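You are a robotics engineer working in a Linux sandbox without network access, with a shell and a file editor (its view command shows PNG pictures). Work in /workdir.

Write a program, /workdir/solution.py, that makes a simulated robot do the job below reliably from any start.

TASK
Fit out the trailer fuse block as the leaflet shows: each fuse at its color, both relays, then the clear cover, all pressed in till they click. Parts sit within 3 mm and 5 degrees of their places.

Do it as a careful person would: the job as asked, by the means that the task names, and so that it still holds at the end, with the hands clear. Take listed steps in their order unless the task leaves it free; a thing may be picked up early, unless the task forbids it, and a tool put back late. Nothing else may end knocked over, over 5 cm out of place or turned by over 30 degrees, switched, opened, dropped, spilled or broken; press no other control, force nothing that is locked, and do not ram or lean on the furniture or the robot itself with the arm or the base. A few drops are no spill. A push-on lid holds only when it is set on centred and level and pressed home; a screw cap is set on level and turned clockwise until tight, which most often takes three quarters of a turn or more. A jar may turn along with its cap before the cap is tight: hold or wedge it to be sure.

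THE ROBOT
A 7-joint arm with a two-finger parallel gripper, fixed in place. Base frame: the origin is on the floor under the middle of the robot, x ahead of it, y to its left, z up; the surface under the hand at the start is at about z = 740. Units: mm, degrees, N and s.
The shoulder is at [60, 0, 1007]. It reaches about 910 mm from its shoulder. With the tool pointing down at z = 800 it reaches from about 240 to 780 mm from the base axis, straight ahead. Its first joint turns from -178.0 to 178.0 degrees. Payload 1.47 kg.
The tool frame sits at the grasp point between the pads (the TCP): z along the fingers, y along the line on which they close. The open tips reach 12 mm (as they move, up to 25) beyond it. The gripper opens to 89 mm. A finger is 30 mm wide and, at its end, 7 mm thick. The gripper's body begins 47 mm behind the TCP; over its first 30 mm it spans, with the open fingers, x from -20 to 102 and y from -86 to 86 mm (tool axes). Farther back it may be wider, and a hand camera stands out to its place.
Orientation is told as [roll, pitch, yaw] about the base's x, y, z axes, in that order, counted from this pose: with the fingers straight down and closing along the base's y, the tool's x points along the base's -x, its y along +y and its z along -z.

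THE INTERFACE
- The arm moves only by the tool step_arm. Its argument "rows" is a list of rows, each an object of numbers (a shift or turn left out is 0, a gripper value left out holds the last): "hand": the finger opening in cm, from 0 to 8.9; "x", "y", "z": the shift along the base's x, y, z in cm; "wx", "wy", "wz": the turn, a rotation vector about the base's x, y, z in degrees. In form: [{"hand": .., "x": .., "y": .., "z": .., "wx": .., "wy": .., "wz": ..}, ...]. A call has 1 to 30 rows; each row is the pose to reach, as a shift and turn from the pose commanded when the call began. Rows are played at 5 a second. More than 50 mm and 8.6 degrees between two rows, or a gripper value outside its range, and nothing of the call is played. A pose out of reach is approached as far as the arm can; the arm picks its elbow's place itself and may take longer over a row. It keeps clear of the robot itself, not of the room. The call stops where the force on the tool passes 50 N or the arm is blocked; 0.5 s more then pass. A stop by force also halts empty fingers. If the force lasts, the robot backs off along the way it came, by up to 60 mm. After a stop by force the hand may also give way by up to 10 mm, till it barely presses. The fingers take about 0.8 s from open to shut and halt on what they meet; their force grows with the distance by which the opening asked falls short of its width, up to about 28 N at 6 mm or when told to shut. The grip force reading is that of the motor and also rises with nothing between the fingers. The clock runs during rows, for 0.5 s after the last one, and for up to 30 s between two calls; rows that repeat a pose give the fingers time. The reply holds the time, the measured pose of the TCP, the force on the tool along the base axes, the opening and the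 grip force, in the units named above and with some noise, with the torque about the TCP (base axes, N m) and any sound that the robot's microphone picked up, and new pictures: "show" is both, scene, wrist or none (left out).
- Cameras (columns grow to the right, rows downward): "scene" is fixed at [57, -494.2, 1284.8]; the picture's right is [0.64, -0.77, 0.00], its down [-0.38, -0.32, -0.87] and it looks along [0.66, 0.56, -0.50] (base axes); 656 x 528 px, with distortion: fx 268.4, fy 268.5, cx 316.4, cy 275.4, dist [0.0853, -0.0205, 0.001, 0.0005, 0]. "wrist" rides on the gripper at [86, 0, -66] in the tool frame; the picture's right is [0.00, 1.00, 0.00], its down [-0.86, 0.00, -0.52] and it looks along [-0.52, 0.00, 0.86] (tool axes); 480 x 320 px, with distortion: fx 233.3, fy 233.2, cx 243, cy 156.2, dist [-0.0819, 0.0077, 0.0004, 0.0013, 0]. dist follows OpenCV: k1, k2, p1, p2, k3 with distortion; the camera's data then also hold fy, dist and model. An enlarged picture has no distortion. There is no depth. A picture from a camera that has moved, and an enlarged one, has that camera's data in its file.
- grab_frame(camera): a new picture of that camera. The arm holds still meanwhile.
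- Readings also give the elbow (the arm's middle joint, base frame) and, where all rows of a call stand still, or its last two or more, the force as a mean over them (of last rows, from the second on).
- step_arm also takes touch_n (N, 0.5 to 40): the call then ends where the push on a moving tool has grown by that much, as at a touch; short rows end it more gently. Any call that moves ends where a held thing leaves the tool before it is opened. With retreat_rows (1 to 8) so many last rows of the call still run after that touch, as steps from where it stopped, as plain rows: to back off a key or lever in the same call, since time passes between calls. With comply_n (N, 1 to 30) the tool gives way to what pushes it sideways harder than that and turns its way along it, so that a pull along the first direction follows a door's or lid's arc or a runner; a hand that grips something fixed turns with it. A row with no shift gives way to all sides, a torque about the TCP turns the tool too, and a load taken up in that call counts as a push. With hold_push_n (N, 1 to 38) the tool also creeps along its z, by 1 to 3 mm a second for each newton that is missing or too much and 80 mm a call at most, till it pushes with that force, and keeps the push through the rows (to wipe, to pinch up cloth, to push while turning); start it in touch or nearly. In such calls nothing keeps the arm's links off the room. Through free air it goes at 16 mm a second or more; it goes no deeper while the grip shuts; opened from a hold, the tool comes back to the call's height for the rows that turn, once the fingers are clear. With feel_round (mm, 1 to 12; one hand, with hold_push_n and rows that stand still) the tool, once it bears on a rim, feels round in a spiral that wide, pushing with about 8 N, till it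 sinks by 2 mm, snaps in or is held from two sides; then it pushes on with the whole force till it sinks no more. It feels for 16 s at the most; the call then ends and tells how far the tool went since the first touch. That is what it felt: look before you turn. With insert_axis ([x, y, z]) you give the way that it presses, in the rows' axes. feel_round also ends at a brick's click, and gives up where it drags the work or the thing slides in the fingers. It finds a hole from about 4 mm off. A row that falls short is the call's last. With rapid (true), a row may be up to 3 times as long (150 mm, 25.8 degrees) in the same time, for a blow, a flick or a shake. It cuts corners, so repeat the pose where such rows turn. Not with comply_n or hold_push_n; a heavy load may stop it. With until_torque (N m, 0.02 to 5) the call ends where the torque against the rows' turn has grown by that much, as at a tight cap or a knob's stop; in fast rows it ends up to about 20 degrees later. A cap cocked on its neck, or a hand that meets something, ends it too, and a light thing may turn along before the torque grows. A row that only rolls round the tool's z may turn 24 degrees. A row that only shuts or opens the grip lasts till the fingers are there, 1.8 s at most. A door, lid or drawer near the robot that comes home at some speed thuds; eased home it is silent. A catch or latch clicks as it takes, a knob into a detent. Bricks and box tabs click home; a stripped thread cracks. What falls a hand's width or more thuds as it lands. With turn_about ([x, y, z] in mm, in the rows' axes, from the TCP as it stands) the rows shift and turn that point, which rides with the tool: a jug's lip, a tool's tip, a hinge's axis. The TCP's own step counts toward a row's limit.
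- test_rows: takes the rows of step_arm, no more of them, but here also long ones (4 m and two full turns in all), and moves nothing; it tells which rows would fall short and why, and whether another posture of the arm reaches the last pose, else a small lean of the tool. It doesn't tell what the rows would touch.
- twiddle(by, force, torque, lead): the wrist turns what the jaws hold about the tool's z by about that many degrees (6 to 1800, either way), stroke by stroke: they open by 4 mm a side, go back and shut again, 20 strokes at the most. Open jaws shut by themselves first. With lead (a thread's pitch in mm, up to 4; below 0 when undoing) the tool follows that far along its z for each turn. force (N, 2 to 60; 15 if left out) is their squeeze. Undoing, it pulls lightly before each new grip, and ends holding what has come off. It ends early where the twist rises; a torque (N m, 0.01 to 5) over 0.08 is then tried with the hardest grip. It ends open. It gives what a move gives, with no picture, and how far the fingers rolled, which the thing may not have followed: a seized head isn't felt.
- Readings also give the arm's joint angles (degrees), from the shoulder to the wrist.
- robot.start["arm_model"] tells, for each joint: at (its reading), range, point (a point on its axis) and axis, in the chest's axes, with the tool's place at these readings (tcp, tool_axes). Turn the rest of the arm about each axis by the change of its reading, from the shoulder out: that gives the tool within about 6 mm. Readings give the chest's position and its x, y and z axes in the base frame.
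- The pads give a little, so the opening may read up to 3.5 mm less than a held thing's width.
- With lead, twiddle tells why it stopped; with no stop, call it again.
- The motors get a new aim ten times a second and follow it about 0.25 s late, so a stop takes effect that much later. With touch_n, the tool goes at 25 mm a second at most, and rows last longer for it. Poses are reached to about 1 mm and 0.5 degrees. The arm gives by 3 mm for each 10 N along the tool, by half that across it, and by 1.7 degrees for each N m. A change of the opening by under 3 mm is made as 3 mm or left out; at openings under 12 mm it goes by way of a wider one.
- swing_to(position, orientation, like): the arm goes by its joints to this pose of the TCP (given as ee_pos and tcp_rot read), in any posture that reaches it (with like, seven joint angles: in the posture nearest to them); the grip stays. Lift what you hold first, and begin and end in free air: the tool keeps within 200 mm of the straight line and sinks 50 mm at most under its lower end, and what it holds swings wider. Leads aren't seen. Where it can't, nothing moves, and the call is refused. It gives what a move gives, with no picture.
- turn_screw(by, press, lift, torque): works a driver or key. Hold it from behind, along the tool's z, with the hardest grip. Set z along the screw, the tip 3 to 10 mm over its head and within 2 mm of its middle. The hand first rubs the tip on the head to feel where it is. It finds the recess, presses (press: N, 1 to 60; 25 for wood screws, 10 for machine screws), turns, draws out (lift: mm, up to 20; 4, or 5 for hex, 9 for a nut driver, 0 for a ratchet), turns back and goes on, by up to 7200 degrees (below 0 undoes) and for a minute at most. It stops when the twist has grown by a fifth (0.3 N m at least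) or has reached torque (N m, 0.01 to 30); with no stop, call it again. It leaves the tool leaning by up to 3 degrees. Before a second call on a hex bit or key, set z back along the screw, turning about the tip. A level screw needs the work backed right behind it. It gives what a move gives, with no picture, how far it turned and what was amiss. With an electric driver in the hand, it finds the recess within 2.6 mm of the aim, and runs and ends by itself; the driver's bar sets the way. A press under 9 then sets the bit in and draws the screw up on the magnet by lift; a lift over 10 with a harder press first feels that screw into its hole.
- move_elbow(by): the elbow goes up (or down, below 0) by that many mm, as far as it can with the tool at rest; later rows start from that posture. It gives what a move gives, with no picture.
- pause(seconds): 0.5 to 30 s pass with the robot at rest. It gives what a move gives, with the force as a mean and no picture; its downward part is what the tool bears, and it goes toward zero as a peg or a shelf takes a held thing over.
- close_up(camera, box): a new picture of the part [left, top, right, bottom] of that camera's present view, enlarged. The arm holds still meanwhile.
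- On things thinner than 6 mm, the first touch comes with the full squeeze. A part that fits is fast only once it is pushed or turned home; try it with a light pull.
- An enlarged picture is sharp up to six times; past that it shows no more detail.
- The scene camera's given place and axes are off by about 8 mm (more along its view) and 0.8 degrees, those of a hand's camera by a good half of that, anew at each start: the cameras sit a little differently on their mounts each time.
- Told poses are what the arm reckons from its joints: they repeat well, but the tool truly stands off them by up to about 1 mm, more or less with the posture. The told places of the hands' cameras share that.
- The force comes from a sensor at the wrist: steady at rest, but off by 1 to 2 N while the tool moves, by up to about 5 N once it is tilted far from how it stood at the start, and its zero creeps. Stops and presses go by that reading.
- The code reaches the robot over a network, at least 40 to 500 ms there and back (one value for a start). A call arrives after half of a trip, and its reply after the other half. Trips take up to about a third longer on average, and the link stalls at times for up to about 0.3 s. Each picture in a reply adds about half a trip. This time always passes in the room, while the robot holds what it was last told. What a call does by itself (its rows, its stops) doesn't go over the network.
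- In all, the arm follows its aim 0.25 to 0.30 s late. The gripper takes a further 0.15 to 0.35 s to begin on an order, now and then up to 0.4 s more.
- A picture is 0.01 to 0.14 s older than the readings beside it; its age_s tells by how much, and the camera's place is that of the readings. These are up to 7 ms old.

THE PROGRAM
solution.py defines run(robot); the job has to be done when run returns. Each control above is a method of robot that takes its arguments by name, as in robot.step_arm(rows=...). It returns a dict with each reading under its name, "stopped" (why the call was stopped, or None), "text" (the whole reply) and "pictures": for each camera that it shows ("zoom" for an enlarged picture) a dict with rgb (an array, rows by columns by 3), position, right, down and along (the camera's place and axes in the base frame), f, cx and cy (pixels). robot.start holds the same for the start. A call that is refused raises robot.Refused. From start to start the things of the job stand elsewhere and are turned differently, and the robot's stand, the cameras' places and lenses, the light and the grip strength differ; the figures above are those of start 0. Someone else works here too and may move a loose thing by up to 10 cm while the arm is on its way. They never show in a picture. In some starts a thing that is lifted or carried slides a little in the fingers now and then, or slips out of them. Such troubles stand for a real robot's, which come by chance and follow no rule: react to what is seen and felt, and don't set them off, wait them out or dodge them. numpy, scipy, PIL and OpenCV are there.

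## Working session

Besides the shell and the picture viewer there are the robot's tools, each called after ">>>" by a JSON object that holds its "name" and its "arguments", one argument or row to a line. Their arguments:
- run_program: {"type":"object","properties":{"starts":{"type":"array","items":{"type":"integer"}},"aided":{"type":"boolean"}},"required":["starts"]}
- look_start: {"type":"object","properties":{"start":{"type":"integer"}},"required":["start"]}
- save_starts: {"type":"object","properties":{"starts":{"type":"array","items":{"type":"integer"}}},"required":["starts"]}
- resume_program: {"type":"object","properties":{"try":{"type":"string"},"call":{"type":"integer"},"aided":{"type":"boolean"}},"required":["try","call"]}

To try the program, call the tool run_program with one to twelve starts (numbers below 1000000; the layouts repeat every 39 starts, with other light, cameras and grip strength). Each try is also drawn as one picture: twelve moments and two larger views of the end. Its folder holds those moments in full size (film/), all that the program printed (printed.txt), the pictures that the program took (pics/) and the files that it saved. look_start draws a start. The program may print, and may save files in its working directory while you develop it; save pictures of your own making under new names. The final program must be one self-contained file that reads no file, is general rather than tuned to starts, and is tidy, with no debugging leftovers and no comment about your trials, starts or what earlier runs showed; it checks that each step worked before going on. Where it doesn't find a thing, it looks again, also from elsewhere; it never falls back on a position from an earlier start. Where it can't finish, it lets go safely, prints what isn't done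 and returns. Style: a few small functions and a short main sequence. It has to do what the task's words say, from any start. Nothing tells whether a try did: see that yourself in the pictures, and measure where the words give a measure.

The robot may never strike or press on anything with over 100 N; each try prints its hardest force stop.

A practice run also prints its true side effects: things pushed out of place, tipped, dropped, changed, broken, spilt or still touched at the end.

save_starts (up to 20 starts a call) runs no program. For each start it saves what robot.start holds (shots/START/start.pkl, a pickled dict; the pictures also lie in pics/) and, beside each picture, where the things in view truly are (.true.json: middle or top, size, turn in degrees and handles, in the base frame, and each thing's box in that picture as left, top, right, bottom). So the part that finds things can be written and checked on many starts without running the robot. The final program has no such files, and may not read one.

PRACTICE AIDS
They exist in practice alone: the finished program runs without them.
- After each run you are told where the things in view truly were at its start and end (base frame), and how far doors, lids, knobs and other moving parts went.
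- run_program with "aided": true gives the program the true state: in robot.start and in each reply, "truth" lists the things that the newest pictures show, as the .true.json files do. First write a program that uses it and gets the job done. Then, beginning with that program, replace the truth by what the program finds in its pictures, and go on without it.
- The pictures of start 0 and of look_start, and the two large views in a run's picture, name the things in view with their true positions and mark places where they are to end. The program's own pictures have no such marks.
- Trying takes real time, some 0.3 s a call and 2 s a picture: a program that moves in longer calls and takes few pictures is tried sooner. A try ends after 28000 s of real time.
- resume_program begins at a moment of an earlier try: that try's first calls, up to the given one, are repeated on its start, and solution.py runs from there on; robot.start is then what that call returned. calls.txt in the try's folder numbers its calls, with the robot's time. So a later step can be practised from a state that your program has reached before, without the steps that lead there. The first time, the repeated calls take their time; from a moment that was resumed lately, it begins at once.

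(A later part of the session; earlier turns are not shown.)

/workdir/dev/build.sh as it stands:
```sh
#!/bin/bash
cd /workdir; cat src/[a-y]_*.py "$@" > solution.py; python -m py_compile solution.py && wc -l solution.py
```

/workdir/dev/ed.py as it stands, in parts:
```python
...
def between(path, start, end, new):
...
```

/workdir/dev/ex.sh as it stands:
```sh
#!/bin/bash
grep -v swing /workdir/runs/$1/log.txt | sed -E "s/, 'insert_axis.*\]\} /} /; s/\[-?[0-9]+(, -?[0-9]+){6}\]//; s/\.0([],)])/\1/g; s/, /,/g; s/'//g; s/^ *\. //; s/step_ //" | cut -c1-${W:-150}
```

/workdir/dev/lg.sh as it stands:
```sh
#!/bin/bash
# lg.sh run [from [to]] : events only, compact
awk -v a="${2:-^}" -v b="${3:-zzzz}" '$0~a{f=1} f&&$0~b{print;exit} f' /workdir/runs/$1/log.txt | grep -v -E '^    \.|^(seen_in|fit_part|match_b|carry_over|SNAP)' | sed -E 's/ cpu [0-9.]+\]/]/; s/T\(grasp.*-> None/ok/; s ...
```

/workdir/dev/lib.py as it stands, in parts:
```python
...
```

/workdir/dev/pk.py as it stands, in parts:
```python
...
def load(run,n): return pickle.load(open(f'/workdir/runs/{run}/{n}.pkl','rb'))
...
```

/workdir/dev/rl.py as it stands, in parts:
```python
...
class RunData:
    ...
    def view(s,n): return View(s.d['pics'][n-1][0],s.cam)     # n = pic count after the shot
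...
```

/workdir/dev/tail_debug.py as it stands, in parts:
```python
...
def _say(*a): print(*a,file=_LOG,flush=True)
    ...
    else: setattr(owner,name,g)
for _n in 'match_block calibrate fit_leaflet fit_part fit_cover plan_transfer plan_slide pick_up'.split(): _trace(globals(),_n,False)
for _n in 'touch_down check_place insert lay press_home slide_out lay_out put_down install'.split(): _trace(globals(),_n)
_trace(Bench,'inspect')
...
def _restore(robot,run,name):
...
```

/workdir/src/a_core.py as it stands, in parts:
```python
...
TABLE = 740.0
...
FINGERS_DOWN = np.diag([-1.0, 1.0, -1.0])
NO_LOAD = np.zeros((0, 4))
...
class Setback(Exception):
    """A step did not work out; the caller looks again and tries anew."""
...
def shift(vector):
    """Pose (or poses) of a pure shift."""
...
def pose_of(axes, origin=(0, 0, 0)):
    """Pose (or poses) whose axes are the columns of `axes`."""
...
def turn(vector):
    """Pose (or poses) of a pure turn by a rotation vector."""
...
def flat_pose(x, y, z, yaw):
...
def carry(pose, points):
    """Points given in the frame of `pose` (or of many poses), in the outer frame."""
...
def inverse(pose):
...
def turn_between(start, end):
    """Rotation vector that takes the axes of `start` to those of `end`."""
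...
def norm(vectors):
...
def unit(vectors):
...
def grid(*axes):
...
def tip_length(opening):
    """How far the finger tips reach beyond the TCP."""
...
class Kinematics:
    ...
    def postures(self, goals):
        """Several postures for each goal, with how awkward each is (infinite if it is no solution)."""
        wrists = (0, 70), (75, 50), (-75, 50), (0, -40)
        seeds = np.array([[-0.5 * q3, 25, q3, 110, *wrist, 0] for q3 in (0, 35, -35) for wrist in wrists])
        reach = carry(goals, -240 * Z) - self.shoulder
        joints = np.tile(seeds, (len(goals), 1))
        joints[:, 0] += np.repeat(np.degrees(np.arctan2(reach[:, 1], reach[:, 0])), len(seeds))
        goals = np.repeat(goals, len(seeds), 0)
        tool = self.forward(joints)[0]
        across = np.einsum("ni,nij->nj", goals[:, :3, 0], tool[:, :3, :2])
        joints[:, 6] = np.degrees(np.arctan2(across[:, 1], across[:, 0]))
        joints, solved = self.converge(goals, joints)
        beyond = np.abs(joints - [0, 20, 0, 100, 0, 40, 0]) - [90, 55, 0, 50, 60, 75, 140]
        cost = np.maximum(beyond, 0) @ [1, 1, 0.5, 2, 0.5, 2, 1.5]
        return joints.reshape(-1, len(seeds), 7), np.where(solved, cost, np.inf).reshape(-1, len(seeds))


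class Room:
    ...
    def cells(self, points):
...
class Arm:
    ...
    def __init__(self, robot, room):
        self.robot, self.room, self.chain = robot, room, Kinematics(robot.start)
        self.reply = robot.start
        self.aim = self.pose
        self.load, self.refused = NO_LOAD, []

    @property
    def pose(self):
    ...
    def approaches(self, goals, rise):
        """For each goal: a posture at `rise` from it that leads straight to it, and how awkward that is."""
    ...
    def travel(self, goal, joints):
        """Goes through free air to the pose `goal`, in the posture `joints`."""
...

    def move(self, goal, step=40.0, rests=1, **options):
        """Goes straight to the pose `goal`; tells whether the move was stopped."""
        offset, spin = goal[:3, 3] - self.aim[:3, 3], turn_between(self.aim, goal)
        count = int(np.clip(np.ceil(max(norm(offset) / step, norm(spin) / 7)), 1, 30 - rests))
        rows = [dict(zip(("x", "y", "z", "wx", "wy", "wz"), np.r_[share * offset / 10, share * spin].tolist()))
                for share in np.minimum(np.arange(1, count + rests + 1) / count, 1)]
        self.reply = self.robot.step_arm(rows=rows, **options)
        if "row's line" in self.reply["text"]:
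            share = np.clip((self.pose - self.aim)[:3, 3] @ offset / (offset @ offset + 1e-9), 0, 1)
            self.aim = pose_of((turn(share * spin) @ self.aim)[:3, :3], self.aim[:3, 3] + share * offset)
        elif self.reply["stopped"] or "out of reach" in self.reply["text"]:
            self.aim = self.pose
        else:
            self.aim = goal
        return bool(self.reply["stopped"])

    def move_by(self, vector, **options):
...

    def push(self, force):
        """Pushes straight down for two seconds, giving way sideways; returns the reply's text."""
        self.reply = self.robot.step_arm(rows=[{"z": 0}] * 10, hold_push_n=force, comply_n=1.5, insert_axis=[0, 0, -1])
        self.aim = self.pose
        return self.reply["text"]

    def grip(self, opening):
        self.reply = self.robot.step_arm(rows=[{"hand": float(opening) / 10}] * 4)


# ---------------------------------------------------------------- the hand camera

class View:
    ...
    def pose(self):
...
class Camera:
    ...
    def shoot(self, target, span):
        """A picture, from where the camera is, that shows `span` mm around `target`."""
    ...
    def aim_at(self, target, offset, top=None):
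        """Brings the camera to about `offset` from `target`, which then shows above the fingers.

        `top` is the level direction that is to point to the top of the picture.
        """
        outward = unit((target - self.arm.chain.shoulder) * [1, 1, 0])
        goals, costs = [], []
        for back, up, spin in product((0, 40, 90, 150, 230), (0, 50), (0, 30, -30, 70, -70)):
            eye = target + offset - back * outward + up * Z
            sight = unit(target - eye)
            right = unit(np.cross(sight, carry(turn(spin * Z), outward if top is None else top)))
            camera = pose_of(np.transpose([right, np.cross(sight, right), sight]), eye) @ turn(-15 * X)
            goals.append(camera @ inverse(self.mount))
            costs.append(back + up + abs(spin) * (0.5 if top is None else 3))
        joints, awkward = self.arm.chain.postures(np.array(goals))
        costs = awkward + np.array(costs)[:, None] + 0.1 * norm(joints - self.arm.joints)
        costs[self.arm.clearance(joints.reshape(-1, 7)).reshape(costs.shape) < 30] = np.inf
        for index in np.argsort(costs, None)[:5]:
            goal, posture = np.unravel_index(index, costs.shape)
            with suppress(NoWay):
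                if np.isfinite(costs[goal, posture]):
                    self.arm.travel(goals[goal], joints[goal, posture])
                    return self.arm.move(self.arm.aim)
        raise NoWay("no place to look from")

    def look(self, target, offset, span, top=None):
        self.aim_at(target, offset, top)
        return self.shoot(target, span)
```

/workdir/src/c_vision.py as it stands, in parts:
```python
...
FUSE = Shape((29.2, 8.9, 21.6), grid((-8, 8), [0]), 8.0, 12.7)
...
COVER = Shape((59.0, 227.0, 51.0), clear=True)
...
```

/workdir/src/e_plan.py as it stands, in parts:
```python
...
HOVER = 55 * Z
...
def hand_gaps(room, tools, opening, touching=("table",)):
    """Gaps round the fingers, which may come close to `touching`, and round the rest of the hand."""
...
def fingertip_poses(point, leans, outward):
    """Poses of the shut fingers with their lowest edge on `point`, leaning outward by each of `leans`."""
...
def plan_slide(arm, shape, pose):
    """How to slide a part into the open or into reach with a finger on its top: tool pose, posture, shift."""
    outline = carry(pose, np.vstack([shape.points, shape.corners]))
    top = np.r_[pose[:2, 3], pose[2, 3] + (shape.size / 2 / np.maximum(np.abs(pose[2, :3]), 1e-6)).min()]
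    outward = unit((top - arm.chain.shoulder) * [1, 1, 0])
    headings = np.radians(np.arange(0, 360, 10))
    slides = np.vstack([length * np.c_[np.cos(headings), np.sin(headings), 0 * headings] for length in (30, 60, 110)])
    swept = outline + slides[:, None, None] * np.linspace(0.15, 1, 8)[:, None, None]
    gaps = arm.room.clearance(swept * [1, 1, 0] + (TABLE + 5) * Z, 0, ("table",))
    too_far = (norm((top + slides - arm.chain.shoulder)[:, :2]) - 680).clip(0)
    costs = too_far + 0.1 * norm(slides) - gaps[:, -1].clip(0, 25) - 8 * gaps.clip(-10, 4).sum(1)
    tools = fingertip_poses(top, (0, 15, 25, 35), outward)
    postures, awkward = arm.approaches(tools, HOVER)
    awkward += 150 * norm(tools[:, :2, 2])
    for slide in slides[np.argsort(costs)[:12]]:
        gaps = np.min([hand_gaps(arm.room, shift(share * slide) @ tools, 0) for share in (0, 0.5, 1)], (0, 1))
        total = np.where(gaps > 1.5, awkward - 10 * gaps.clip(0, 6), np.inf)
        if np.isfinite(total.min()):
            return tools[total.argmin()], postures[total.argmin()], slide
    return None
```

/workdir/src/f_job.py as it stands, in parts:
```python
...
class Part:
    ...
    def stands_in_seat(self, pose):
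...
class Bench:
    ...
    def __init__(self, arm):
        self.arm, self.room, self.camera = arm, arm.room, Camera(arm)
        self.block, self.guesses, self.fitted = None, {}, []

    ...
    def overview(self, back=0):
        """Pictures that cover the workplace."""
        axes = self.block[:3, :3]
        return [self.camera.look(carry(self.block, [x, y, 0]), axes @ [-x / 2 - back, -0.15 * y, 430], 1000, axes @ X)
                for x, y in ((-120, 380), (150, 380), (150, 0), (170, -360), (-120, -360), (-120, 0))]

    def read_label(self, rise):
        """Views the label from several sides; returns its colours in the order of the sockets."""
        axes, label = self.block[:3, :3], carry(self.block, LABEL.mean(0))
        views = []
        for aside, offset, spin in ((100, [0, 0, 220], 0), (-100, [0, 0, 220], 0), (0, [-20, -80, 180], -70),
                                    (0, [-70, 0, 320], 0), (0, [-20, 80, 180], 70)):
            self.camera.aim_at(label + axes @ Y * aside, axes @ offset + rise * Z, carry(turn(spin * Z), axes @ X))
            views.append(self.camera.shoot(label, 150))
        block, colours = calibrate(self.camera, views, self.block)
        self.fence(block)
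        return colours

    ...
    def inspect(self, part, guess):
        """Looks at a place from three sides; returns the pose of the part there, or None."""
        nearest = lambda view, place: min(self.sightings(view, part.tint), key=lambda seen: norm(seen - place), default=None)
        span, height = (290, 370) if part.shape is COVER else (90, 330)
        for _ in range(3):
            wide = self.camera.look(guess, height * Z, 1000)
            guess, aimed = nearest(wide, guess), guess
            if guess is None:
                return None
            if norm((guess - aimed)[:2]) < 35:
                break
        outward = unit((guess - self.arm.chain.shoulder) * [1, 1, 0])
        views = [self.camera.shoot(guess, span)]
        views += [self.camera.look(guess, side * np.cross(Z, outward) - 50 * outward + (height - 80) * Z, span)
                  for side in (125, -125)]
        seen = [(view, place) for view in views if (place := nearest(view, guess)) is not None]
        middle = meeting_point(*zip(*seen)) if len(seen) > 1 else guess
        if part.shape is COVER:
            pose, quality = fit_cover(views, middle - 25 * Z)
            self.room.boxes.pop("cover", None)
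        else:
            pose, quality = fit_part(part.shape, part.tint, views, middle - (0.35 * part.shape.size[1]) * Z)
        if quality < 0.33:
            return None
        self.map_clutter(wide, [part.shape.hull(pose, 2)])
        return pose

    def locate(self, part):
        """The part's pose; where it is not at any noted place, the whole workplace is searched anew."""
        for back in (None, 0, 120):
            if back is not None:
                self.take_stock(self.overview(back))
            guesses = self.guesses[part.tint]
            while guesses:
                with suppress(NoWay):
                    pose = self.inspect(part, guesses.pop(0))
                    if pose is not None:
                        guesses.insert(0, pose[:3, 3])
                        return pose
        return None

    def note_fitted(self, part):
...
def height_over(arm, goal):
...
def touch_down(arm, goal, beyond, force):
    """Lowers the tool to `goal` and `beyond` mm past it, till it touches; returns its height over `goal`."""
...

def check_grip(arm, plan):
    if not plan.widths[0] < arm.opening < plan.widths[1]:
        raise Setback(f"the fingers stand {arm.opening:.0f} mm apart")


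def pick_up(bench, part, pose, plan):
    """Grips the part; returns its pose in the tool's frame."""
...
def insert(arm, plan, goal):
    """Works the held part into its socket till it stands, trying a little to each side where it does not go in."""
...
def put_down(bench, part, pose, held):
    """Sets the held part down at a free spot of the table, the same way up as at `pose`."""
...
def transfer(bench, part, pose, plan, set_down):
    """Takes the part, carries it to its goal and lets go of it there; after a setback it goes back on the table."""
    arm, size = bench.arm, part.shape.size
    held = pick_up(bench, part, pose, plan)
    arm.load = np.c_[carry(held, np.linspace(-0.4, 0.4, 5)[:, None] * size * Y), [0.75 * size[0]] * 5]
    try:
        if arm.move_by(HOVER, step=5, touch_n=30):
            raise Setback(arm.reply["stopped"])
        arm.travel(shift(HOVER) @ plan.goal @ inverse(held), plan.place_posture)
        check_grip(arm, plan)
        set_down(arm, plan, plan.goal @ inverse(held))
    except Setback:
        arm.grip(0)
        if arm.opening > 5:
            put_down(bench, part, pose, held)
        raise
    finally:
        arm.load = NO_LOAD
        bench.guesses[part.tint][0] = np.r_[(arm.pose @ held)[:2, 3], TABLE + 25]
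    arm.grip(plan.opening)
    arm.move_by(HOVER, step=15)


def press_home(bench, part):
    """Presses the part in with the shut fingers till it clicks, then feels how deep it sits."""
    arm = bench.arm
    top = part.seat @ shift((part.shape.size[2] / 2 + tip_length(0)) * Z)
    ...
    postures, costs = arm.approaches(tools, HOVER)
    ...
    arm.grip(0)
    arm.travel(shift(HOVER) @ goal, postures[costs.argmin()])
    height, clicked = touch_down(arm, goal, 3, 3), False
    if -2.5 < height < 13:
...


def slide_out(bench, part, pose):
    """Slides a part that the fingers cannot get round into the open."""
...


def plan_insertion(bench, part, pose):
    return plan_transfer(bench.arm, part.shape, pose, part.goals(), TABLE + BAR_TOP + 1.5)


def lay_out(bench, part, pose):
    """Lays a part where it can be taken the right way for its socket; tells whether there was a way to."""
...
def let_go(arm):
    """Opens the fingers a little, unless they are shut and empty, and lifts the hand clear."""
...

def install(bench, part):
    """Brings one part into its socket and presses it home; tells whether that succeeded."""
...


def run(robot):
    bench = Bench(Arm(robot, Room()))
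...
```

```bash
cd /workdir && cat > dev/exp2.py <<'E'

def _tr(robot,b,*names):
    r=robot._r.grab_frame(camera='scene'); th=r.get('truth'); th=th['things'] if isinstance(th,dict) else th
    _say('   truth',[(t['name'],t['centre'],t['tilt'],t['yaw']) for t in th or [] if any(n in t['name'] for n in names)],b.arm.reply['wrist_torque'])
def _experiment(robot):
    b,parts=_restore(robot,'018_start3','blue fuse'); arm=b.arm
    P=flat_pose(643.6,114,771.5,-5); inward=-P[:3,0]; hinge=np.cross(Z,inward)
    tools=np.array([shift(P[:3,3]*[1,1,0]+760*Z)@turn((-5+yaw)*Z)@pose_of(FINGERS_DOWN)@shift(-tip_length(29)*Z) for yaw in (90,-90)])
    q,c=arm.approaches(tools,HOVER); goal=tools[c.argmin()]
    arm.travel(shift(HOVER)@goal,q[c.argmin()]); arm.grip(41)
    touch_down(arm,goal,4,3); arm.move_by(1*Z); arm.grip(0); _tr(robot,b,'blue','fuse holder')
    pivot=carry(arm.pose,tip_length(29)*Z)+21.6*inward
    for k in range(12):
        rows=[dict(zip(('wx','wy','wz'),(x*hinge).tolist())) for x in np.linspace(0,5,30)]
        arm.reply=robot.step_arm(rows=rows,hold_push_n=14,insert_axis=[0,0,-1],turn_about=(pivot-arm.pose[:3,3]).tolist())
        _tr(robot,b,'blue','fuse holder')
    arm.push(1.5); arm.move_by(15*Z,step=5); _tr(robot,b,'blue','fuse holder','purple')
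E
dev/build.sh dev/tail_debug.py dev/exp2.py
```

```text
1367 solution.py
```

>>> {"name": "resume_program", "arguments": {
  "try": "018_start3",
  "call": 113,
  "aided": true
}}

```text
start 3: the program ran to its end; ended at 254 s after 38 calls; force stops 0; side effects: fb blue is still touched; picture: runs/026_start3/film.png
truly, at the start (base frame, mm): red fuse middle [500.0, 321.0, 744.0], turned 176.0 degrees; yellow fuse middle [716.0, 263.0, 744.0], turned -79.0 degrees; green fuse middle [425.0, 64.0, 744.0], turned 134.0 degrees; orange fuse middle [514.0, 88.0, 744.0], turned 130.0 degrees; blue fuse middle [645.0, 114.0, 765.0], turned 85.0 degrees; relay middle [435.0, -220.0, 752.0], turned 130.0 degrees; relay middle [387.0, -365.0, 752.0], turned -26.0 degrees; fuse block cover middle [655.0, -448.0, 765.0], turned -83.0 degrees; purple fuse middle [608.0, 150.0, 765.0], turned -95.0 degrees; fuse holder middle [606.0, 133.0, 750.0], turned -95.0 degrees
truly, at the end (base frame, mm): yellow fuse middle [716.0, 263.0, 744.0], turned -79.0 degrees; green fuse middle [581.0, -48.0, 786.0], turned 90.0 degrees; orange fuse middle [514.0, 88.0, 744.0], turned 130.0 degrees; blue fuse middle [630.0, 116.0, 797.0], turned 85.0 degrees; relay middle [435.0, -220.0, 752.0], turned 130.0 degrees; relay middle [387.0, -365.0, 752.0], turned -26.0 degrees; fuse block cover middle [655.0, -448.0, 765.0], turned -83.0 degrees; purple fuse middle [609.0, 151.0, 765.0], turned -95.0 degrees; fuse holder middle [607.0, 133.0, 750.0], turned -95.0 degrees; leaflet middle [838.0, -23.0, 873.0], turned -108.0 degrees
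```

```bash
cd /workdir && dev/ex.sh 026_start3
```

```text
6  161.1 [643.5,114.1,839.9] [-0.1,-0.1,-94.9] F [-0.1,-0.3,-0.2] w 40.6  
7 {touch_n: 6} 163.7 [643.4,114.3,794.8] [-0.1,-0.1,-94.9] F [-0.2,-0.3,0.1] w 40.6  
8 {touch_n: 3} 166.4 [643.4,113.8,783.9] [-0.1,-0.1,-94.9] F [0.2,-0.1,0.4] w 40.6  [stopped in row 11: the force on the tool changed by as much as wa
touch_down P([643.6,114,785.2] r[133,122,0]) 4 3 -> -1.30 [pic 0 call 8 cpu 0]
9  167.4 [643.8,113.9,784.8] [-0.1,-0.1,-94.9] F [0.3,-0.1,0] w 40.6  
10  169.4 [643.8,113.9,784.9] [-0.1,-0.1,-94.9] F [0.2,-0.1,0.2] w 28.9  
   truth [(blue fuse,[644,114,765],0,85),(fuse holder,[605,133,750],0,-95)] [0.01,0,-0.02]
11 {hold_push_n: 14} 176.1 [642.8,114.2,786.2] [4.3,-0.1,-94.8] F [-5,-0.8,14.7] w 28.9  
   truth [(blue fuse,[644,114,766],4,85),(fuse holder,[606,133,750],0,-95)] [-0.02,0.64,0.02]
12 {hold_push_n: 14} 182.8 [640.2,114.6,787.4] [9.3,-0.1,-94.8] F [-5.3,-1.1,14.3] w 28.9  
   truth [(blue fuse,[643,115,768],9,85),(fuse holder,[606,133,750],0,-95)] [-0.02,0.62,0.01]
13 {hold_push_n: 14} 189.5 [637.8,114.8,788.7] [14.5,-0.1,-94.8] F [-5.1,-1.9,14.3] w 28.9  
   truth [(blue fuse,[643,115,769],15,85),(fuse holder,[606,133,750],0,-95)] [0.02,0.52,0.04]
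14 {hold_push_n: 14} 196.2 [635.2,115.2,789.8] [19.6,0,-94.8] F [-5.4,-1.2,14.3] w 28.9  
   truth [(blue fuse,[642,115,771],20,85),(fuse holder,[606,133,750],0,-95)] [-0.03,0.56,0.02]
15 {hold_push_n: 14} 202.9 [632.3,115.4,790.9] [24.7,0,-94.8] F [-5.1,-0.7,12.7] w 28.9  
   truth [(blue fuse,[641,115,772],25,85),(fuse holder,[606,133,750],0,-95)] [-0.1,0.44,0.01]
16 {hold_push_n: 14} 209.6 [629.5,115.3,790.9] [29.8,-0.1,-94.8] F [-4.6,-2,14] w 28.9  
   truth [(blue fuse,[640,115,774],30,85),(fuse holder,[606,133,750],0,-95)] [0.06,0.34,0.06]
17 {hold_push_n: 14} 216.3 [626.9,115.7,791.6] [34.7,-0.1,-94.8] F [-3.9,-1.5,12.7] w 28.9  
   truth [(blue fuse,[638,115,775],35,85),(fuse holder,[606,133,750],0,-95)] [0.01,0.28,0.08]
18 {hold_push_n: 14} 223.0 [624.1,116.2,791.4] [39.9,-0.1,-94.8] F [-4.4,-1.6,14.9] w 28.9  
   truth [(blue fuse,[637,115,776],40,85),(fuse holder,[606,133,750],0,-95)] [0.01,0.35,0.08]
19 {hold_push_n: 14} 229.7 [621.3,116.3,791.3] [44.9,0,-94.8] F [-3.3,-1,14] w 28.9  
   truth [(blue fuse,[635,115,777],45,85),(fuse holder,[606,133,750],0,-95)] [-0.03,0.42,0.06]
20 {hold_push_n: 14} 236.3 [619.4,116.3,792] [50.3,0,-95.1] F [-4,-0.6,15.7] w 28.9  
   truth [(blue fuse,[635,115,779],50,85),(fuse holder,[607,133,750],0,-95)] [0.02,0.16,0.06]
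21 {hold_push_n: 14} 243.1 [617,116.4,792.4] [55.4,0.4,-95.1] F [-0.8,0.1,13.2] w 28.9  
   truth [(blue fuse,[633,115,781],55,85),(fuse holder,[607,133,750],0,-95)] [0.06,0.05,0.07]
22 {hold_push_n: 14} 249.8 [613.9,116.6,792.5] [60.8,0.4,-95.2] F [1,0,12.8] w 28.9  
   truth [(blue fuse,[631,115,783],61,85),(fuse holder,[607,133,750],0,-95)] [-0.01,-0.15,0.04]
23 {hold_push_n: 1.5,comply_n: 1.5} 252.6 [612.4,116.9,792.5] [60.1,-0.1,-95.2] F [0.5,-1,0.8] w 28.9  
24  254.0 [612.5,117.2,806.6] [60,0,-95.2] F [-0.2,-0.3,-0.5] w 28.9  
   truth [(blue fuse,[630,116,797],60,85),(purple fuse,[609,151,765],0,-95),(fuse holder,[607,133,750],0,-95)] [0.01,-0.07,0.03]
```

```bash
cd /workdir
cat runs/0{16,17,18,22}*/log.txt | grep -o "heard: [^']*" | sort | uniq -c; for r in 016_start1 016_start4 018_start5 018_start10 022_start6 022_start7 022_start8 022_start26; do echo -n "$r pick: "; grep -B4 '^pick_up' runs/$r/log.txt | grep -E '^touch_down' | sed -E 's/.*\) ([0-9.-]+) 3 -> ([-0-9.]+).*/\2(\1)/' | grep -v '(0)' | sed -E 's/\(.*//' | tr '\n' ' '; echo -n " | insert: ";  grep -E '^touch_down.* 0 4 ->' runs/$r/log.txt | sed -E 's/.*-> ([-0-9.]+).*/\1/' | tr '\n' ' '; echo; done; python3 - <<'E'
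import json,glob,numpy as np
for s in range(39):
    th={}
    for f in glob.glob(f'/workdir/shots/{s}/pics/*.true.json'):
        d=json.load(open(f)); d=d['things'] if isinstance(d,dict) else d
        for t in d: th[(t['name'],tuple(t['centre']))]=t
    for t in th.values():
        if 'holder' not in t['name'] and 'purple' not in t['name'] and 'cover' not in t['name'] and 'leaf' not in t['name'] and t['centre'][2]>760:
            h=[u for u in th.values() if u['name']==t['name'].split()[-1]+' holder']
            if h:
                a=np.radians(h[0]['yaw']); d=np.subtract(t['centre'],h[0]['centre'])
                print(s,t['name'],'along %.0f across %.0f'%(d[0]*np.cos(a)+d[1]*np.sin(a),-d[0]*np.sin(a)+d[1]*np.cos(a)),t['centre'],t['tilt'])
            else: print(s,t['name'],'?',t['centre'],t['tilt'])
E
```

```text
     95 heard: snap
      2 heard: thud
016_start1 pick: -1.47 -1.27 -1.15 -1.35 -1.25 -1.37 -1.15 -1.74 -1.44  | insert: 5.53 1.37 4.25 5.55 3.22 3.18 5.39 -0.10 
016_start4 pick: -2.15 -1.35 -1.65 -1.27 -1.95 -2.72  | insert: 4.46 4.98 5.74 8.06 4.16 3.26 1.97 0.11 0.21 
018_start5 pick: -1.85 0.15 -3.41 -1.45 -0.27 -1.07 -2.03 -2.59  | insert: 3.06 4.22 3.80 4.11 3.24 6.33 2.92 -0.20 
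018_start10 pick: -1.27 -1.25 -1.25 -1.25 -1.37 -1.73 -1.42  | insert: 3.20 9.78 5.78 7.74 3.82 7.90 4.19 3.08 3.80 
022_start6 pick: -1.65 -1.17 -0.97 -1.57 -1.67 -1.37 -2.03  | insert: 7.10 3.17 8.91 5.31 4.33 3.31 2.52 2.19 
022_start7 pick: -0.05 0.05 -1.17 -0.55 0.03 1.29 0.07  | insert: 5.46 4.94 4.53 4.90 4.16 3.87 6.70 0.80 
022_start8 pick: -1.97 -1.97 -0.75 -0.85 -0.75 -1.41 -1.93  | insert: 3.75 3.62 3.44 3.63 3.72 6.82 4.52 2.73 0.10 
022_start26 pick: -1.55 -1.47 -1.25 -2.68 -1.55 -1.57 -1.27 -1.55 -1.32 -1.32  | insert: 1.48 2.57 2.22 4.81 3.58 1.82 4.47 -0.50 
3 blue fuse along 16 across 41 [645.0, 114.0, 765.0] 0
4 relay ? [505.0, -506.0, 768.0] 0
7 green fuse along 17 across -0 [540.0, 83.0, 765.0] 0
11 orange fuse along 53 across 0 [570.0, -5.0, 765.0] 0
16 orange fuse ? [592.0, 332.0, 765.0] 0
17 green fuse along 17 across -0 [640.0, 283.0, 765.0] 0
18 red fuse along -85 across -31 [559.0, 135.0, 765.0] 0
23 yellow fuse ? [598.0, 321.0, 765.0] 0
26 relay ? [396.0, -209.0, 768.0] 0
29 green fuse along 17 across -0 [636.0, -34.0, 765.0] 0
31 orange fuse along 52 across -0 [540.0, 248.0, 765.0] 0
31 relay ? [365.0, -196.0, 768.0] 0
36 red fuse along -88 across 1 [655.0, 250.0, 765.0] 0
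36 blue fuse along 87 across 0 [636.0, 76.0, 765.0] 0
```

```bash
cd /workdir && for r in runs/01[0-8]_* runs/022_*; do [ -f $r/log.txt ] && awk -v r=${r#runs/} '/^pick_up ->/{n=0; t0=t; z0=z; getpart=1} /^SNAP/{p=$2" "$3} /^    \. /{n++; match($0,/[0-9]+\.[0-9] \[[-0-9., ]+\]/); s=substr($0,RSTART,RLENGTH); split(s,a,/[][, ]+/); t=a[1]; z=a[4]; if ($0~/left the tool/) print r,p,"call+"n,$3,"dt=" t-t0,"z="z,"z0="z0, ($0~/thud/?"THUD":"")}' $r/log.txt; done; grep -h -B3 -A1 "thud" runs/0{16,17,18,22}*/log.txt | cut -c1-190
```

```text
016_start1 green fuse call+1 step_ dt=2.1 z=801.4 z0=767.6 
016_start1 blue fuse call+2 swing dt=4.3 z=848.8 z0=765.5 
016_start3 yellow fuse call+3 swing dt=5.5 z=951.5 z0=767.9 THUD
016_start3 relay 1 call+4 swing dt=6.9 z=901.5 z0=769.2 THUD
016_start3 relay 2 call+6 swing dt=9.9 z=842.2 z0=768.0 
016_start3 relay 2 call+7 step_ dt=10.2 z=842.2 z0=768.0 
016_start4 green fuse call+2 swing dt=5.1 z=840.4 z0=768.2 
022_start26 yellow fuse call+7 swing dt=12.7 z=872.4 z0=764.4 
022_start26 red fuse call+5 swing dt=9.5 z=845.5 z0=768.0 
022_start26 orange fuse call+2 swing dt=4.8 z=860.1 z0=766.5 
022_start26 relay 2 call+1 step_ dt=1.7 z=795.3 z0=764.3 
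022_start6 red fuse call+2 swing dt=4.5 z=847.9 z0=765.4 
022_start6 relay 2 call+3 swing dt=7.1 z=824.3 z0=769.1 
022_start7 blue fuse call+7 step_ dt=13.9 z=777.0 z0=767.7 
022_start7 cover time call+2 swing dt=5.7 z=866.9 z0=787.7 
022_start8 blue fuse call+4 step_ dt=9.5 z=795.1 z0=767.6 
022_start8 orange fuse call+6 swing dt=11.4 z=823.2 z0=772.5 
022_start8 cover time call+2 swing dt=5.4 z=873.2 z0=786.5 
seen_in_hand -> (P([-0.3, 0.0, 23.5] r[-68, 68, -70]), 1) [pic 53 call 239 cpu 0.0]
    . 240 step_ {'touch_n': 30} 300.5 [715.2, 267.3, 812.9] [-0.2, 2.1, -78.7] F [0.0, -0.2, -0.4] w 28.9 [21, 61, 0, 48, 2, 70, -80] 
    . 241 swing  301.8 [713.8, 240.2, 884.9] [4.1, 3.5, -79.1] F [-0.1, -0.6, -0.7] w 28.9 [17, 48, 4, 62, 0, 66, -81] 
    . 242 swing  303.3 [687.6, 195.9, 951.5] [7.7, 3.4, -78.4] F [0.0, -0.2, -0.2] w 0.0 [11, 32, 7, 78, -2, 62, -84] ['heard: thud', 'stopped: the held thing left the tool; the commanded po
carry_over !! the held thing left the tool; the commanded pose is now the measured one
--
    . 478 step_ {'touch_n': 30} 646.6 [365.4, -355.8, 814.6] [-0.1, 38.0, 154.5] F [0.1, -0.4, -0.8] w 30.0 [-82, 18, 12, 146, -66, -25, 23] 
    . 479 swing  647.9 [370.2, -457.1, 862.1] [11.0, 34.4, 145.9] F [0.1, -0.2, -0.9] w 30.0 [-76, 14, 11, 135, -50, -6, 23] 
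    . 480 swing  649.2 [347.6, -503.4, 900.0] [10.9, 27.2, 127.2] F [0.1, -0.3, -0.6] w 30.0 [-65, 12, 5, 125, -29, 17, 21] 
    . 481 swing  650.9 [321.4, -487.1, 901.5] [5.8, 11.9, 106.4] F [0.0, -0.2, -0.4] w 0.0 [-65, 13, 6, 115, -15, 43, 25] ['heard: thud', 'stopped: the held thing left the tool; the commande
carry_over !! the held thing left the tool; the commanded pose is now the measured one
```

```bash
cd /workdir && cp -r src /tmp/src_022 && python3 - <<'E'
import sys; sys.path.insert(0,'dev'); from ed import *
# --- arm
sub(A,"        self.load, self.refused = NO_LOAD, []\n","        self.load, self.refused, self.clicked = NO_LOAD, [], False\n")
sub(A,"""    def move(self, goal, step=40.0, rests=1, **options):""","""    def play(self, steps, **options):
        \"\"\"Plays rows of shift and turn, and listens for a click.\"\"\"
        rows = [dict(zip(("x", "y", "z", "wx", "wy", "wz"), row.tolist())) for row in steps / np.repeat([10, 1], 3)]
        self.reply = self.robot.step_arm(rows=rows, **options)
        self.clicked |= "heard: snap" in self.reply["text"]

    def move(self, goal, step=40.0, **options):""")
between(A,"        count = int(np.clip(np.ceil(max(norm(offset)",'        if "row\'s line"',"""        count = int(np.clip(np.ceil(max(norm(offset) / step, norm(spin) / 7)), 1, 29))
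        self.play(np.minimum(np.arange(1, count + 2) / count, 1)[:, None] * np.r_[offset, spin], **options)
""")
between(A,"    def push(self, force):","    def grip(",'''    def push(self, force):
        """Pushes straight down for two seconds, giving way sideways."""
        self.play(np.zeros((10, 6)), hold_push_n=force, comply_n=1.5, insert_axis=[0, 0, -1])
        self.aim = self.pose

    def rock(self, pivot, spin, **options):
        """Turns the tool about the point `pivot`, taking six seconds over it."""
        self.play(np.linspace(0, np.r_[0 * Z, spin], 30), turn_about=(pivot - self.pose[:3, 3]).tolist(), **options)
        self.aim = self.pose

''')
sub(A,"""        beyond = np.abs(joints - [0, 20, 0, 100, 0, 40, 0]) - [90, 55, 0, 50, 60, 75, 140]
        cost = np.maximum(beyond, 0) @ [1, 1, 0.5, 2, 0.5, 2, 1.5]""","""        beyond = np.abs(joints - [0, 25, 0, 100, 0, 40, 0]) - [90, 50, 0, 50, 60, 75, 140]
        cost = np.maximum(beyond, 0) @ [1, 4, 0.5, 2, 0.5, 2, 1.5]""")
sub(A,"product((0, 40, 90, 150, 230), (0, 50)","product((-50, 0, 40, 90, 150, 230), (0, 50)")
sub(A,"costs.append(back + up","costs.append(abs(back) + up")
sub(A,"""    def look(self, target, offset, span, top=None):
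        self.aim_at(target, offset, top)
        return self.shoot(target, span)
""","""    def look(self, target, offset, span, top=None):
        self.aim_at(target, offset, top)
        return self.shoot(target, span)

    def look_round(self, places, span):
        \"\"\"A picture from each (target, offset, top) that the arm finds a way to.\"\"\"
        views = []
        for target, offset, top in places:
            with suppress(NoWay):
                views.append(self.look(target, offset, span, top))
        return views
""")
# --- bench
between(F,"        axes = self.block[:3, :3]\n        return [self.camera.look","    def read_label",'''        axes = self.block[:3, :3]
        spots = (-120, 380), (150, 380), (150, 0), (170, -360), (-120, -360), (-120, 0)
        return self.camera.look_round([(carry(self.block, [x, y, 0]), axes @ [-x / 2 - back, -0.15 * y, 430], axes @ X)
                                       for x, y in spots], 1000)

''')
sub(F,"""            self.camera.aim_at(label + axes @ Y * aside, axes @ offset + rise * Z, carry(turn(spin * Z), axes @ X))
            views.append(self.camera.shoot(label, 150))""","""            with suppress(NoWay):
                self.camera.aim_at(label + axes @ Y * aside, axes @ offset + rise * Z, carry(turn(spin * Z), axes @ X))
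                views.append(self.camera.shoot(label, 150))""")
sub(F,"""        views += [self.camera.look(guess, side * np.cross(Z, outward) - 50 * outward + (height - 80) * Z, span)
                  for side in (125, -125)]""","""        views += self.camera.look_round([(guess, side * np.cross(Z, outward) - 50 * outward + (height - 80) * Z, None)
                                         for side in (125, -125)], span)""")
sub(F,"self.block, self.guesses, self.fitted = None, {}, []","self.block, self.guesses, self.fitted, self.seated_height = None, {}, [], 0.0")
between(F,"    height, clicked = touch_down(arm, goal, 3, 3), False","def slide_out",'''    height = touch_down(arm, goal, 5, 3)
    if -4.5 < height < 14:
        for force in (16, 22, 28, 34, 38, 38):
            arm.push(force)
            if arm.clicked:
                break
        else:
            arm.move_by(-4 * Z, step=0.5)
        arm.push(5)
        height = height_over(arm, goal)
    arm.move_by(HOVER)
    if abs(height - bench.seated_height) > (4 if arm.clicked else 0.8):
        raise Setback("it did not click home")
    bench.seated_height = height


''')
sub(F,"""    arm, size = bench.arm, part.shape.size
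    held = pick_up(bench, part, pose, plan)
""","""    arm, size = bench.arm, part.shape.size
    held, arm.clicked = pick_up(bench, part, pose, plan), False
""")
sub(F,"def plan_insertion(",'''def pry_out(bench, part, pose, inward):
    """Levers a wedged fuse out over a finger tip that bears on its holder, slowly, and lays it on the table."""
    arm, hinge, plan = bench.arm, np.cross(Z, inward), plan_pry(bench.arm, pose, inward)
    if plan is None:
        raise Setback("it is wedged out of reach")
    tool, posture, lean = plan
    arm.travel(shift(HOVER) @ tool, posture)
    for _ in range(6):
        arm.grip(FUSE.size[0] + 12)
        unloaded = arm.reply["contact_force"][2]
        if abs(touch_down(arm, tool, 5, 3)) > 4.5:
            raise Setback("the finger did not land on the holder")
        arm.move_by(Z)
        arm.grip(0)
        check_grip(arm, (FUSE.size[0] - 4, FUSE.size[0] + 4))
        tips = carry(arm.pose, tip_length(arm.opening) * Z)
        blade = carry(inverse(arm.pose), tips + 12 * inward - 6 * Z)
        for _ in range(lean // 5):
            arm.rock(tips + (arm.opening / 2 + 7) * inward, 5 * hinge, hold_push_n=14, insert_axis=[0, 0, -1])
        arm.push(1.5)
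        for left in (3, 2, 1):
            arm.rock(carry(arm.pose, blade), turn_between(arm.pose, tool) / left)
        tool[:2, 3] = arm.pose[:2, 3]
        arm.move_by(15 * Z)
        if unloaded - arm.reply["contact_force"][2] < 1:
            held = shift(10 * Z) @ turn(90 * Z) @ pose_of(FINGERS_DOWN)
            put_down(bench, part, arm.pose @ turn(45 * Y) @ held, held)
            bench.guesses[part.tint][0] = np.r_[arm.pose[:2, 3], TABLE + 15]
            return let_go(arm)
        arm.move_by(-20 * Z, step=2, touch_n=3)
    raise Setback("it is still wedged")


def plan_insertion(''')
sub(F,'''def check_grip(arm, plan):
    if not plan.widths[0] < arm.opening < plan.widths[1]:''','''def check_grip(arm, widths):
    if not widths[0] < arm.opening < widths[1]:''')
sub(F,"check_grip(arm, plan)","check_grip(arm, plan.widths)",0)
between(F,"def install(bench, part):","def run(",'''def place(bench, part, pose):
    """Takes one step toward having the part stand in its socket; tells whether it does so now."""
    if part.stands_in_seat(pose):
        return True
    if part.shape is FUSE and (inward := wedged_side(bench.room, pose)) is not None:
        pry_out(bench, part, pose, inward)
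    elif plan := plan_insertion(bench, part, pose):
        transfer(bench, part, pose, plan, insert)
        return True
    elif not lay_out(bench, part, pose):
        slide_out(bench, part, pose)
    return False


def install(bench, part):
    """Brings one part into its socket and presses it home; tells whether that succeeded."""
    bench.arm.clicked = False
    for _ in range(10):
        try:
            pose = bench.locate(part)
            if pose is None:
                return False
            if place(bench, part, pose):
                press_home(bench, part)
                bench.note_fitted(part)
                return True
        except Setback as setback:
            print(f"{part.name}: {setback}")
            let_go(bench.arm)
    return False


''')
# --- plans
s=open(E).read()
s+='''

def wedged_side(room, pose):
    """The way toward the holder's middle, if a fuse sticks in the holder's edge rather than in a slot; else None."""
    if pose[2, 2] < 0.7 or not 27 < pose[2, 3] - TABLE < 46:
        return None
    across = unit(pose[:3, 0] * [1, 1, 0])
    probes = grid((22, 26), range(-14, 15, 4)) @ [across, np.cross(Z, across)]
    one, other = (np.mean(room.heights[tuple(room.cells(pose[:3, 3] + side * probes).T)] > 0) for side in (1, -1))
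    return np.sign(one - other) * across if abs(one - other) > 0.6 else None


def plan_pry(arm, pose, inward):
    """How to grip a wedged fuse by its ends and lean it over its holder: tool pose, posture, lean."""
    hinge, tips = np.cross(Z, inward), np.r_[pose[:2, 3], TABLE + 20]
    tools = np.array([pose_of(np.transpose([side * hinge, side * inward, -Z]), tips + tip_length(29) * Z)
                      for side in (1, -1)])
    postures, costs = arm.approaches(tools, HOVER)
    for lean in (35, 25, 15):
        leant = shift(tips + 22 * inward) @ turn(lean * hinge) @ shift(-tips - 22 * inward) @ tools
        total = np.where(hand_gaps(arm.room, leant, 29)[1] > 3, costs + arm.approaches(leant, 0 * Z)[1], np.inf)
        if np.isfinite(total.min()):
            return tools[total.argmin()], postures[total.argmin()], lean
    return None
'''
open(E,'w').write(s)
sub(T,"fit_part fit_cover plan_transfer plan_slide pick_up","fit_part fit_cover plan_transfer plan_slide plan_pry pick_up")
sub(T,"slide_out lay_out put_down install","slide_out pry_out lay_out put_down install")
E
python3 - <<'E'
import sys; sys.path.insert(0,'/workdir/dev')
from rl import *
import cv2
r=RunData('022_start7'); r6=RunData('022_start6')
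ims=[r.view(88).rgb, r.view(81).rgb, r.view(86).rgb, r6.view(78).rgb]
ims=[cv2.resize(i[:,:,::-1],(640,427)) for i in ims]
cv2.imwrite('/workdir/pics/m.png',np.vstack([np.hstack(ims[:2]),np.hstack(ims[2:])]))
E
```

```text
(no output)
```

View /workdir/pics/m.png

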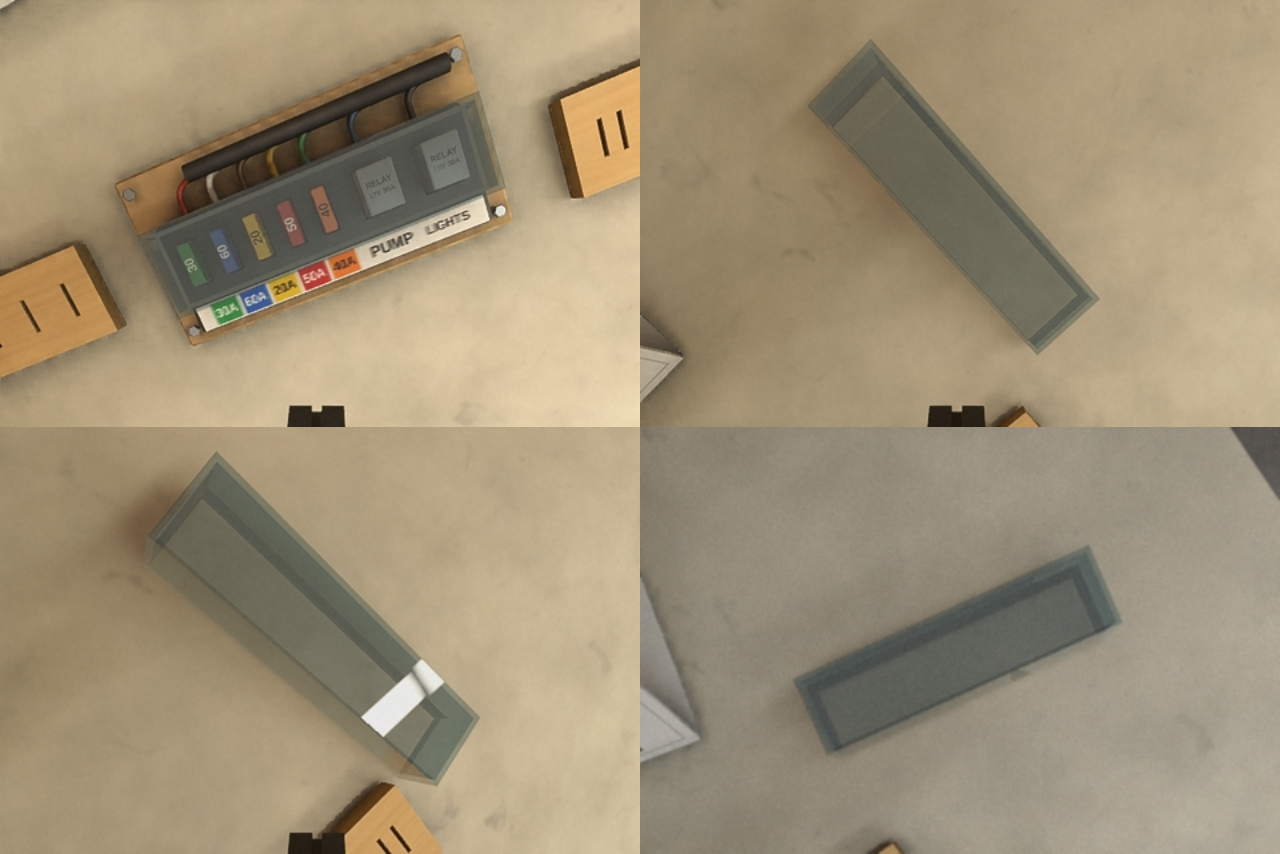

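```bash
cd /workdir && python3 - <<'E'
import sys; sys.path.insert(0,'dev'); from ed import *
sub(E,"""    tools = fingertip_poses(top, (0, 15, 25, 35), outward)
    postures, awkward = arm.approaches(tools, HOVER)
    awkward += 150 * norm(tools[:, :2, 2])
""","""    asides = (0, 95, -95) if shape is COVER else (0,)
    tools = np.vstack([fingertip_poses(top + aside * pose[:3, 1], (0, 15, 25, 35, 48, 60), outward) for aside in asides])
    postures, awkward = arm.approaches(tools, HOVER)
    awkward += 150 * norm(tools[:, :2, 2])
""")
E
cat > dev/exp3.py <<'E'

def _experiment(robot):
    b,parts=_restore(robot,'022_start6','cover')
    b.guesses['cover'][0]=np.array([940,150,765.])
    install(b,parts[-1])
E
dev/build.sh dev/tail_debug.py dev/exp3.py
```

```text
1445 solution.py
```

>>> {"name": "resume_program", "arguments": {
  "try": "022_start6",
  "call": 576,
  "aided": true
}}

```text
start 6: the program ran to its end; ended at 1087 s after 92 calls; force stops 0; side effects: none; picture: runs/027_start6/film.png
truly, at the start (base frame, mm): red fuse middle [270.0, 449.0, 744.0], turned 75.0 degrees; yellow fuse middle [184.0, 593.0, 744.0], turned -6.0 degrees; green fuse middle [301.0, 392.0, 744.0], turned -40.0 degrees; orange fuse middle [362.0, 330.0, 744.0], turned -115.0 degrees; blue fuse middle [372.0, 518.0, 744.0], turned -20.0 degrees; relay middle [568.0, 243.0, 752.0], turned -124.0 degrees; relay middle [533.0, 127.0, 752.0], turned 179.0 degrees; fuse block cover middle [865.0, 200.0, 765.0], turned -52.0 degrees
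truly, at the end (base frame, mm): red fuse middle [566.0, 396.0, 785.0], turned -45.0 degrees; yellow fuse middle [549.0, 413.0, 786.0], turned -45.0 degrees; green fuse middle [515.0, 447.0, 786.0], turned 135.0 degrees; orange fuse middle [583.0, 379.0, 785.0], turned -45.0 degrees; blue fuse middle [532.0, 430.0, 786.0], turned -45.0 degrees; relay middle [640.0, 322.0, 789.0], turned -45.0 degrees; relay middle [609.0, 352.0, 789.0], turned 135.0 degrees; fuse block cover middle [580.0, 382.0, 790.0], turned 135.0 degrees; relay holder middle [732.0, 194.0, 750.0], turned -45.0 degrees; leaflet middle [824.0, 576.0, 873.0], turned -59.0 degrees; fuse holder middle [382.0, 594.0, 750.0], turned -45.0 degrees; purple fuse middle [369.0, 606.0, 765.0], turned -45.0 degrees
```

```bash
cd /workdir && dev/lg.sh 027_start6 | grep -v 'plan_transfer -> None' | head -50; grep -A3 -B1 hold_push runs/027_start6/log.txt | head -12 | cut -c1-220
```

```text
fit_cover -> (P([940.7,153.9,765.5] r[0,0,34]),0.54) [p4 c11]
inspect cover [940,150,765] -> P([940.7,153.9,765.5] r[0,0,34]) [p4 c11]
plan_transfer -> T(grasp [-0,0.4,-6.5] z[-0,0.03,-1] w59 o71 q[50,3,-1,136,-3,41,-84] q[37,39,0,78,-2,62,-97]) [p4 c11]
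plan_transfer -> T(grasp [-0,0.4,-6.5] z[-0,0.03,-1] w59 o71 q[46,3,-1,136,-3,40,-88] q[37,39,0,78,-2,62,-97]) [p4 c11]
plan_transfer -> T(grasp [0,-0.4,-6.5] z[0,-0.03,-1] w59 o71 q[61,6,-1,133,-3,42,-72] q[37,39,0,78,-2,62,-97]) [p4 c11]
plan_transfer -> T(grasp [-0,0.4,-6.5] z[-0,0.03,-1] w59 o71 q[37,4,-1,136,-3,40,-96] q[37,39,0,78,-2,62,-97]) [p4 c11]
lay_out cover P([940.7,153.9,765.5] r[0,0,34]) -> False [p4 c11]
plan_slide -> (P([880.6,229.9,819.5] r[155,42,71]),[12.4,63.3,4.6,56.5,-27.3,13.5,6.6],[-95.3,55,0]) [p4 c11]
touch_down 6 3 -> -1.52 [p4 c16]
slide_out cover P([940.7,153.9,765.5] r[0,0,34]) -> None [p4 c18]
fit_cover -> (P([848.9,209.3,765.5] r[0,0,35]),0.58) [p8 c30]
inspect cover [845.4,208.9,765.5] -> P([848.9,209.3,765.5] r[0,0,35]) [p8 c30]
plan_transfer -> T(grasp [-0,0.4,-6.5] z[-0,0.03,-1] w59 o71 q[54,4,-1,135,-3,41,-80] q[37,39,0,78,-2,62,-97]) [p8 c30]
plan_transfer -> T(grasp [0.6,-1.2,-1.3] z[0.4,-0.1,-0.91] w59 o87 q[14,65,0,46,4,45,68] q[46,21,2,109,7,73,-89]) [p8 c30]
plan_transfer -> T(grasp [-0,0.4,-6.5] z[-0,0.03,-1] w59 o71 q[54,4,-1,135,-3,41,-80] q[37,39,0,78,-2,62,-97]) [p8 c30]
touch_down 0 3 -> -0.00 [p8 c35]
pick_up -> P([-1.3,0,25.9] r[115,-118,31]) [p8 c36]
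touch_down 10 3 -> 1.03 [p8 c45]
lay ok [p8 c45]
lay_out cover P([848.9,209.3,765.5] r[0,0,35]) -> True [p8 c47]
fit_cover -> (P([327.7,339.6,765.5] r[0,0,45]),0.56) [p12 c61]
inspect cover [325.1,338,765] -> P([327.7,339.6,765.5] r[0,0,45]) [p12 c61]
plan_transfer -> T(grasp [0,-0.4,-6.5] z[-0,-0.03,-1] w59 o71 q[53,5,-1,135,-3,41,-80] q[37,39,0,78,-2,62,-97]) [p12 c61]
touch_down 0 3 -> 0.19 [p12 c67]
pick_up -> P([0,0,18.9] r[-126,-126,2]) [p12 c68]
touch_down 0 4 -> -0.30 [p12 c77]
insert ok [p12 c80]
touch_down 5 3 -> -1.00 [p12 c89]
press_home cover -> None [p12 c92]
install cover -> True [p12 c92]
touch_down P([880.6, 229.9, 819.5] r[155, 42, 71]) 6 3 -> -1.52 [pic 4 call 16 cpu 0.0]
    . 17 step_ {'hold_push_n': 5, 'insert_axis': [0, 0, -1]} 953.4 [786.9, 284.3, 817.6] [21.1, 44.6, -141.5] F [1.3, -1.2, 4.5] w 0.0 [34, 55, -21, 84, -27, -5, 27] 
    . 18 step_  954.6 [785.6, 284.5, 869.0] [20.8, 44.2, -141.7] F [-0.1, 0.2, -0.3] w 0.0 [32, 48, -16, 86, -28, 0, 24] 
slide_out cover P([940.7, 153.9, 765.5] r[0, 0, 34]) -> None [pic 4 call 18 cpu 0.6]
    . 19 swing  956.1 [801.2, 211.2, 953.1] [13.3, 34.7, -158.7] F [0.2, -0.1, -0.4] w 0.0 [23, 40, -8, 77, -14, 29, 12] 
--
touch_down P([578.7, 380.8, 810.9] r[68, 165, -1]) 0 4 -> -0.30 [pic 12 call 77 cpu 0.0]
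    . 78 step_ {'hold_push_n': 10, 'comply_n': 1.5, 'insert_axis': [0, 0, -1]} 1059.0 [580.1, 382.1, 809.5] [-0.1, -2.0, -45.1] F [-1.3, -1.2, 9.9] w 58.8 [37, 44, 0, 80, -2, 56, -97] 
    . 79 step_ {'hold_push_n': 16, 'comply_n': 1.5, 'insert_axis': [0, 0, -1]} 1061.6 [579.7, 381.8, 808.6] [-0.1, -2.0, -45.1] F [-1.9, -1.2, 15.8] w 58.8 [37, 44, 0, 80, -2, 56, -97] ['heard: snap']
    . 80 step_ {'hold_push_n': 1.5, 'comply_n': 1.5, 'insert_axis': [0, 0, -1]} 1064.2 [579.6, 381.8, 808.6] [-0.1, -2.0, -45.1] F [-0.3, -0.2, 3.1] w 58.8 [37, 44, 0, 80, -3, 56, -96] 
insert T(grasp [0.0, -0.4, -6.5] z[-0.0, -0.03, -1.0] w59 o71 goal P([579.1, 380.3, 792.0] r[0, 0, 45]) q[53, 5, -1, 135, -3, 41, -80] q[37, 39, 0, 78, -2, 62, -97]) P([578.7, 380.8, 810.9] r[68, 165, -1]) -> None [pic 1
    . 81 step_  1066.0 [579.7, 381.8, 807.5] [0.0, -2.5, -45.1] F [-0.3, -0.2, 0.0] w 70.8 [37, 44, 0, 81, -3, 55, -96] 
```

```bash
cd /workdir && dev/build.sh dev/tail_debug.py
```

```text
1440 solution.py
```

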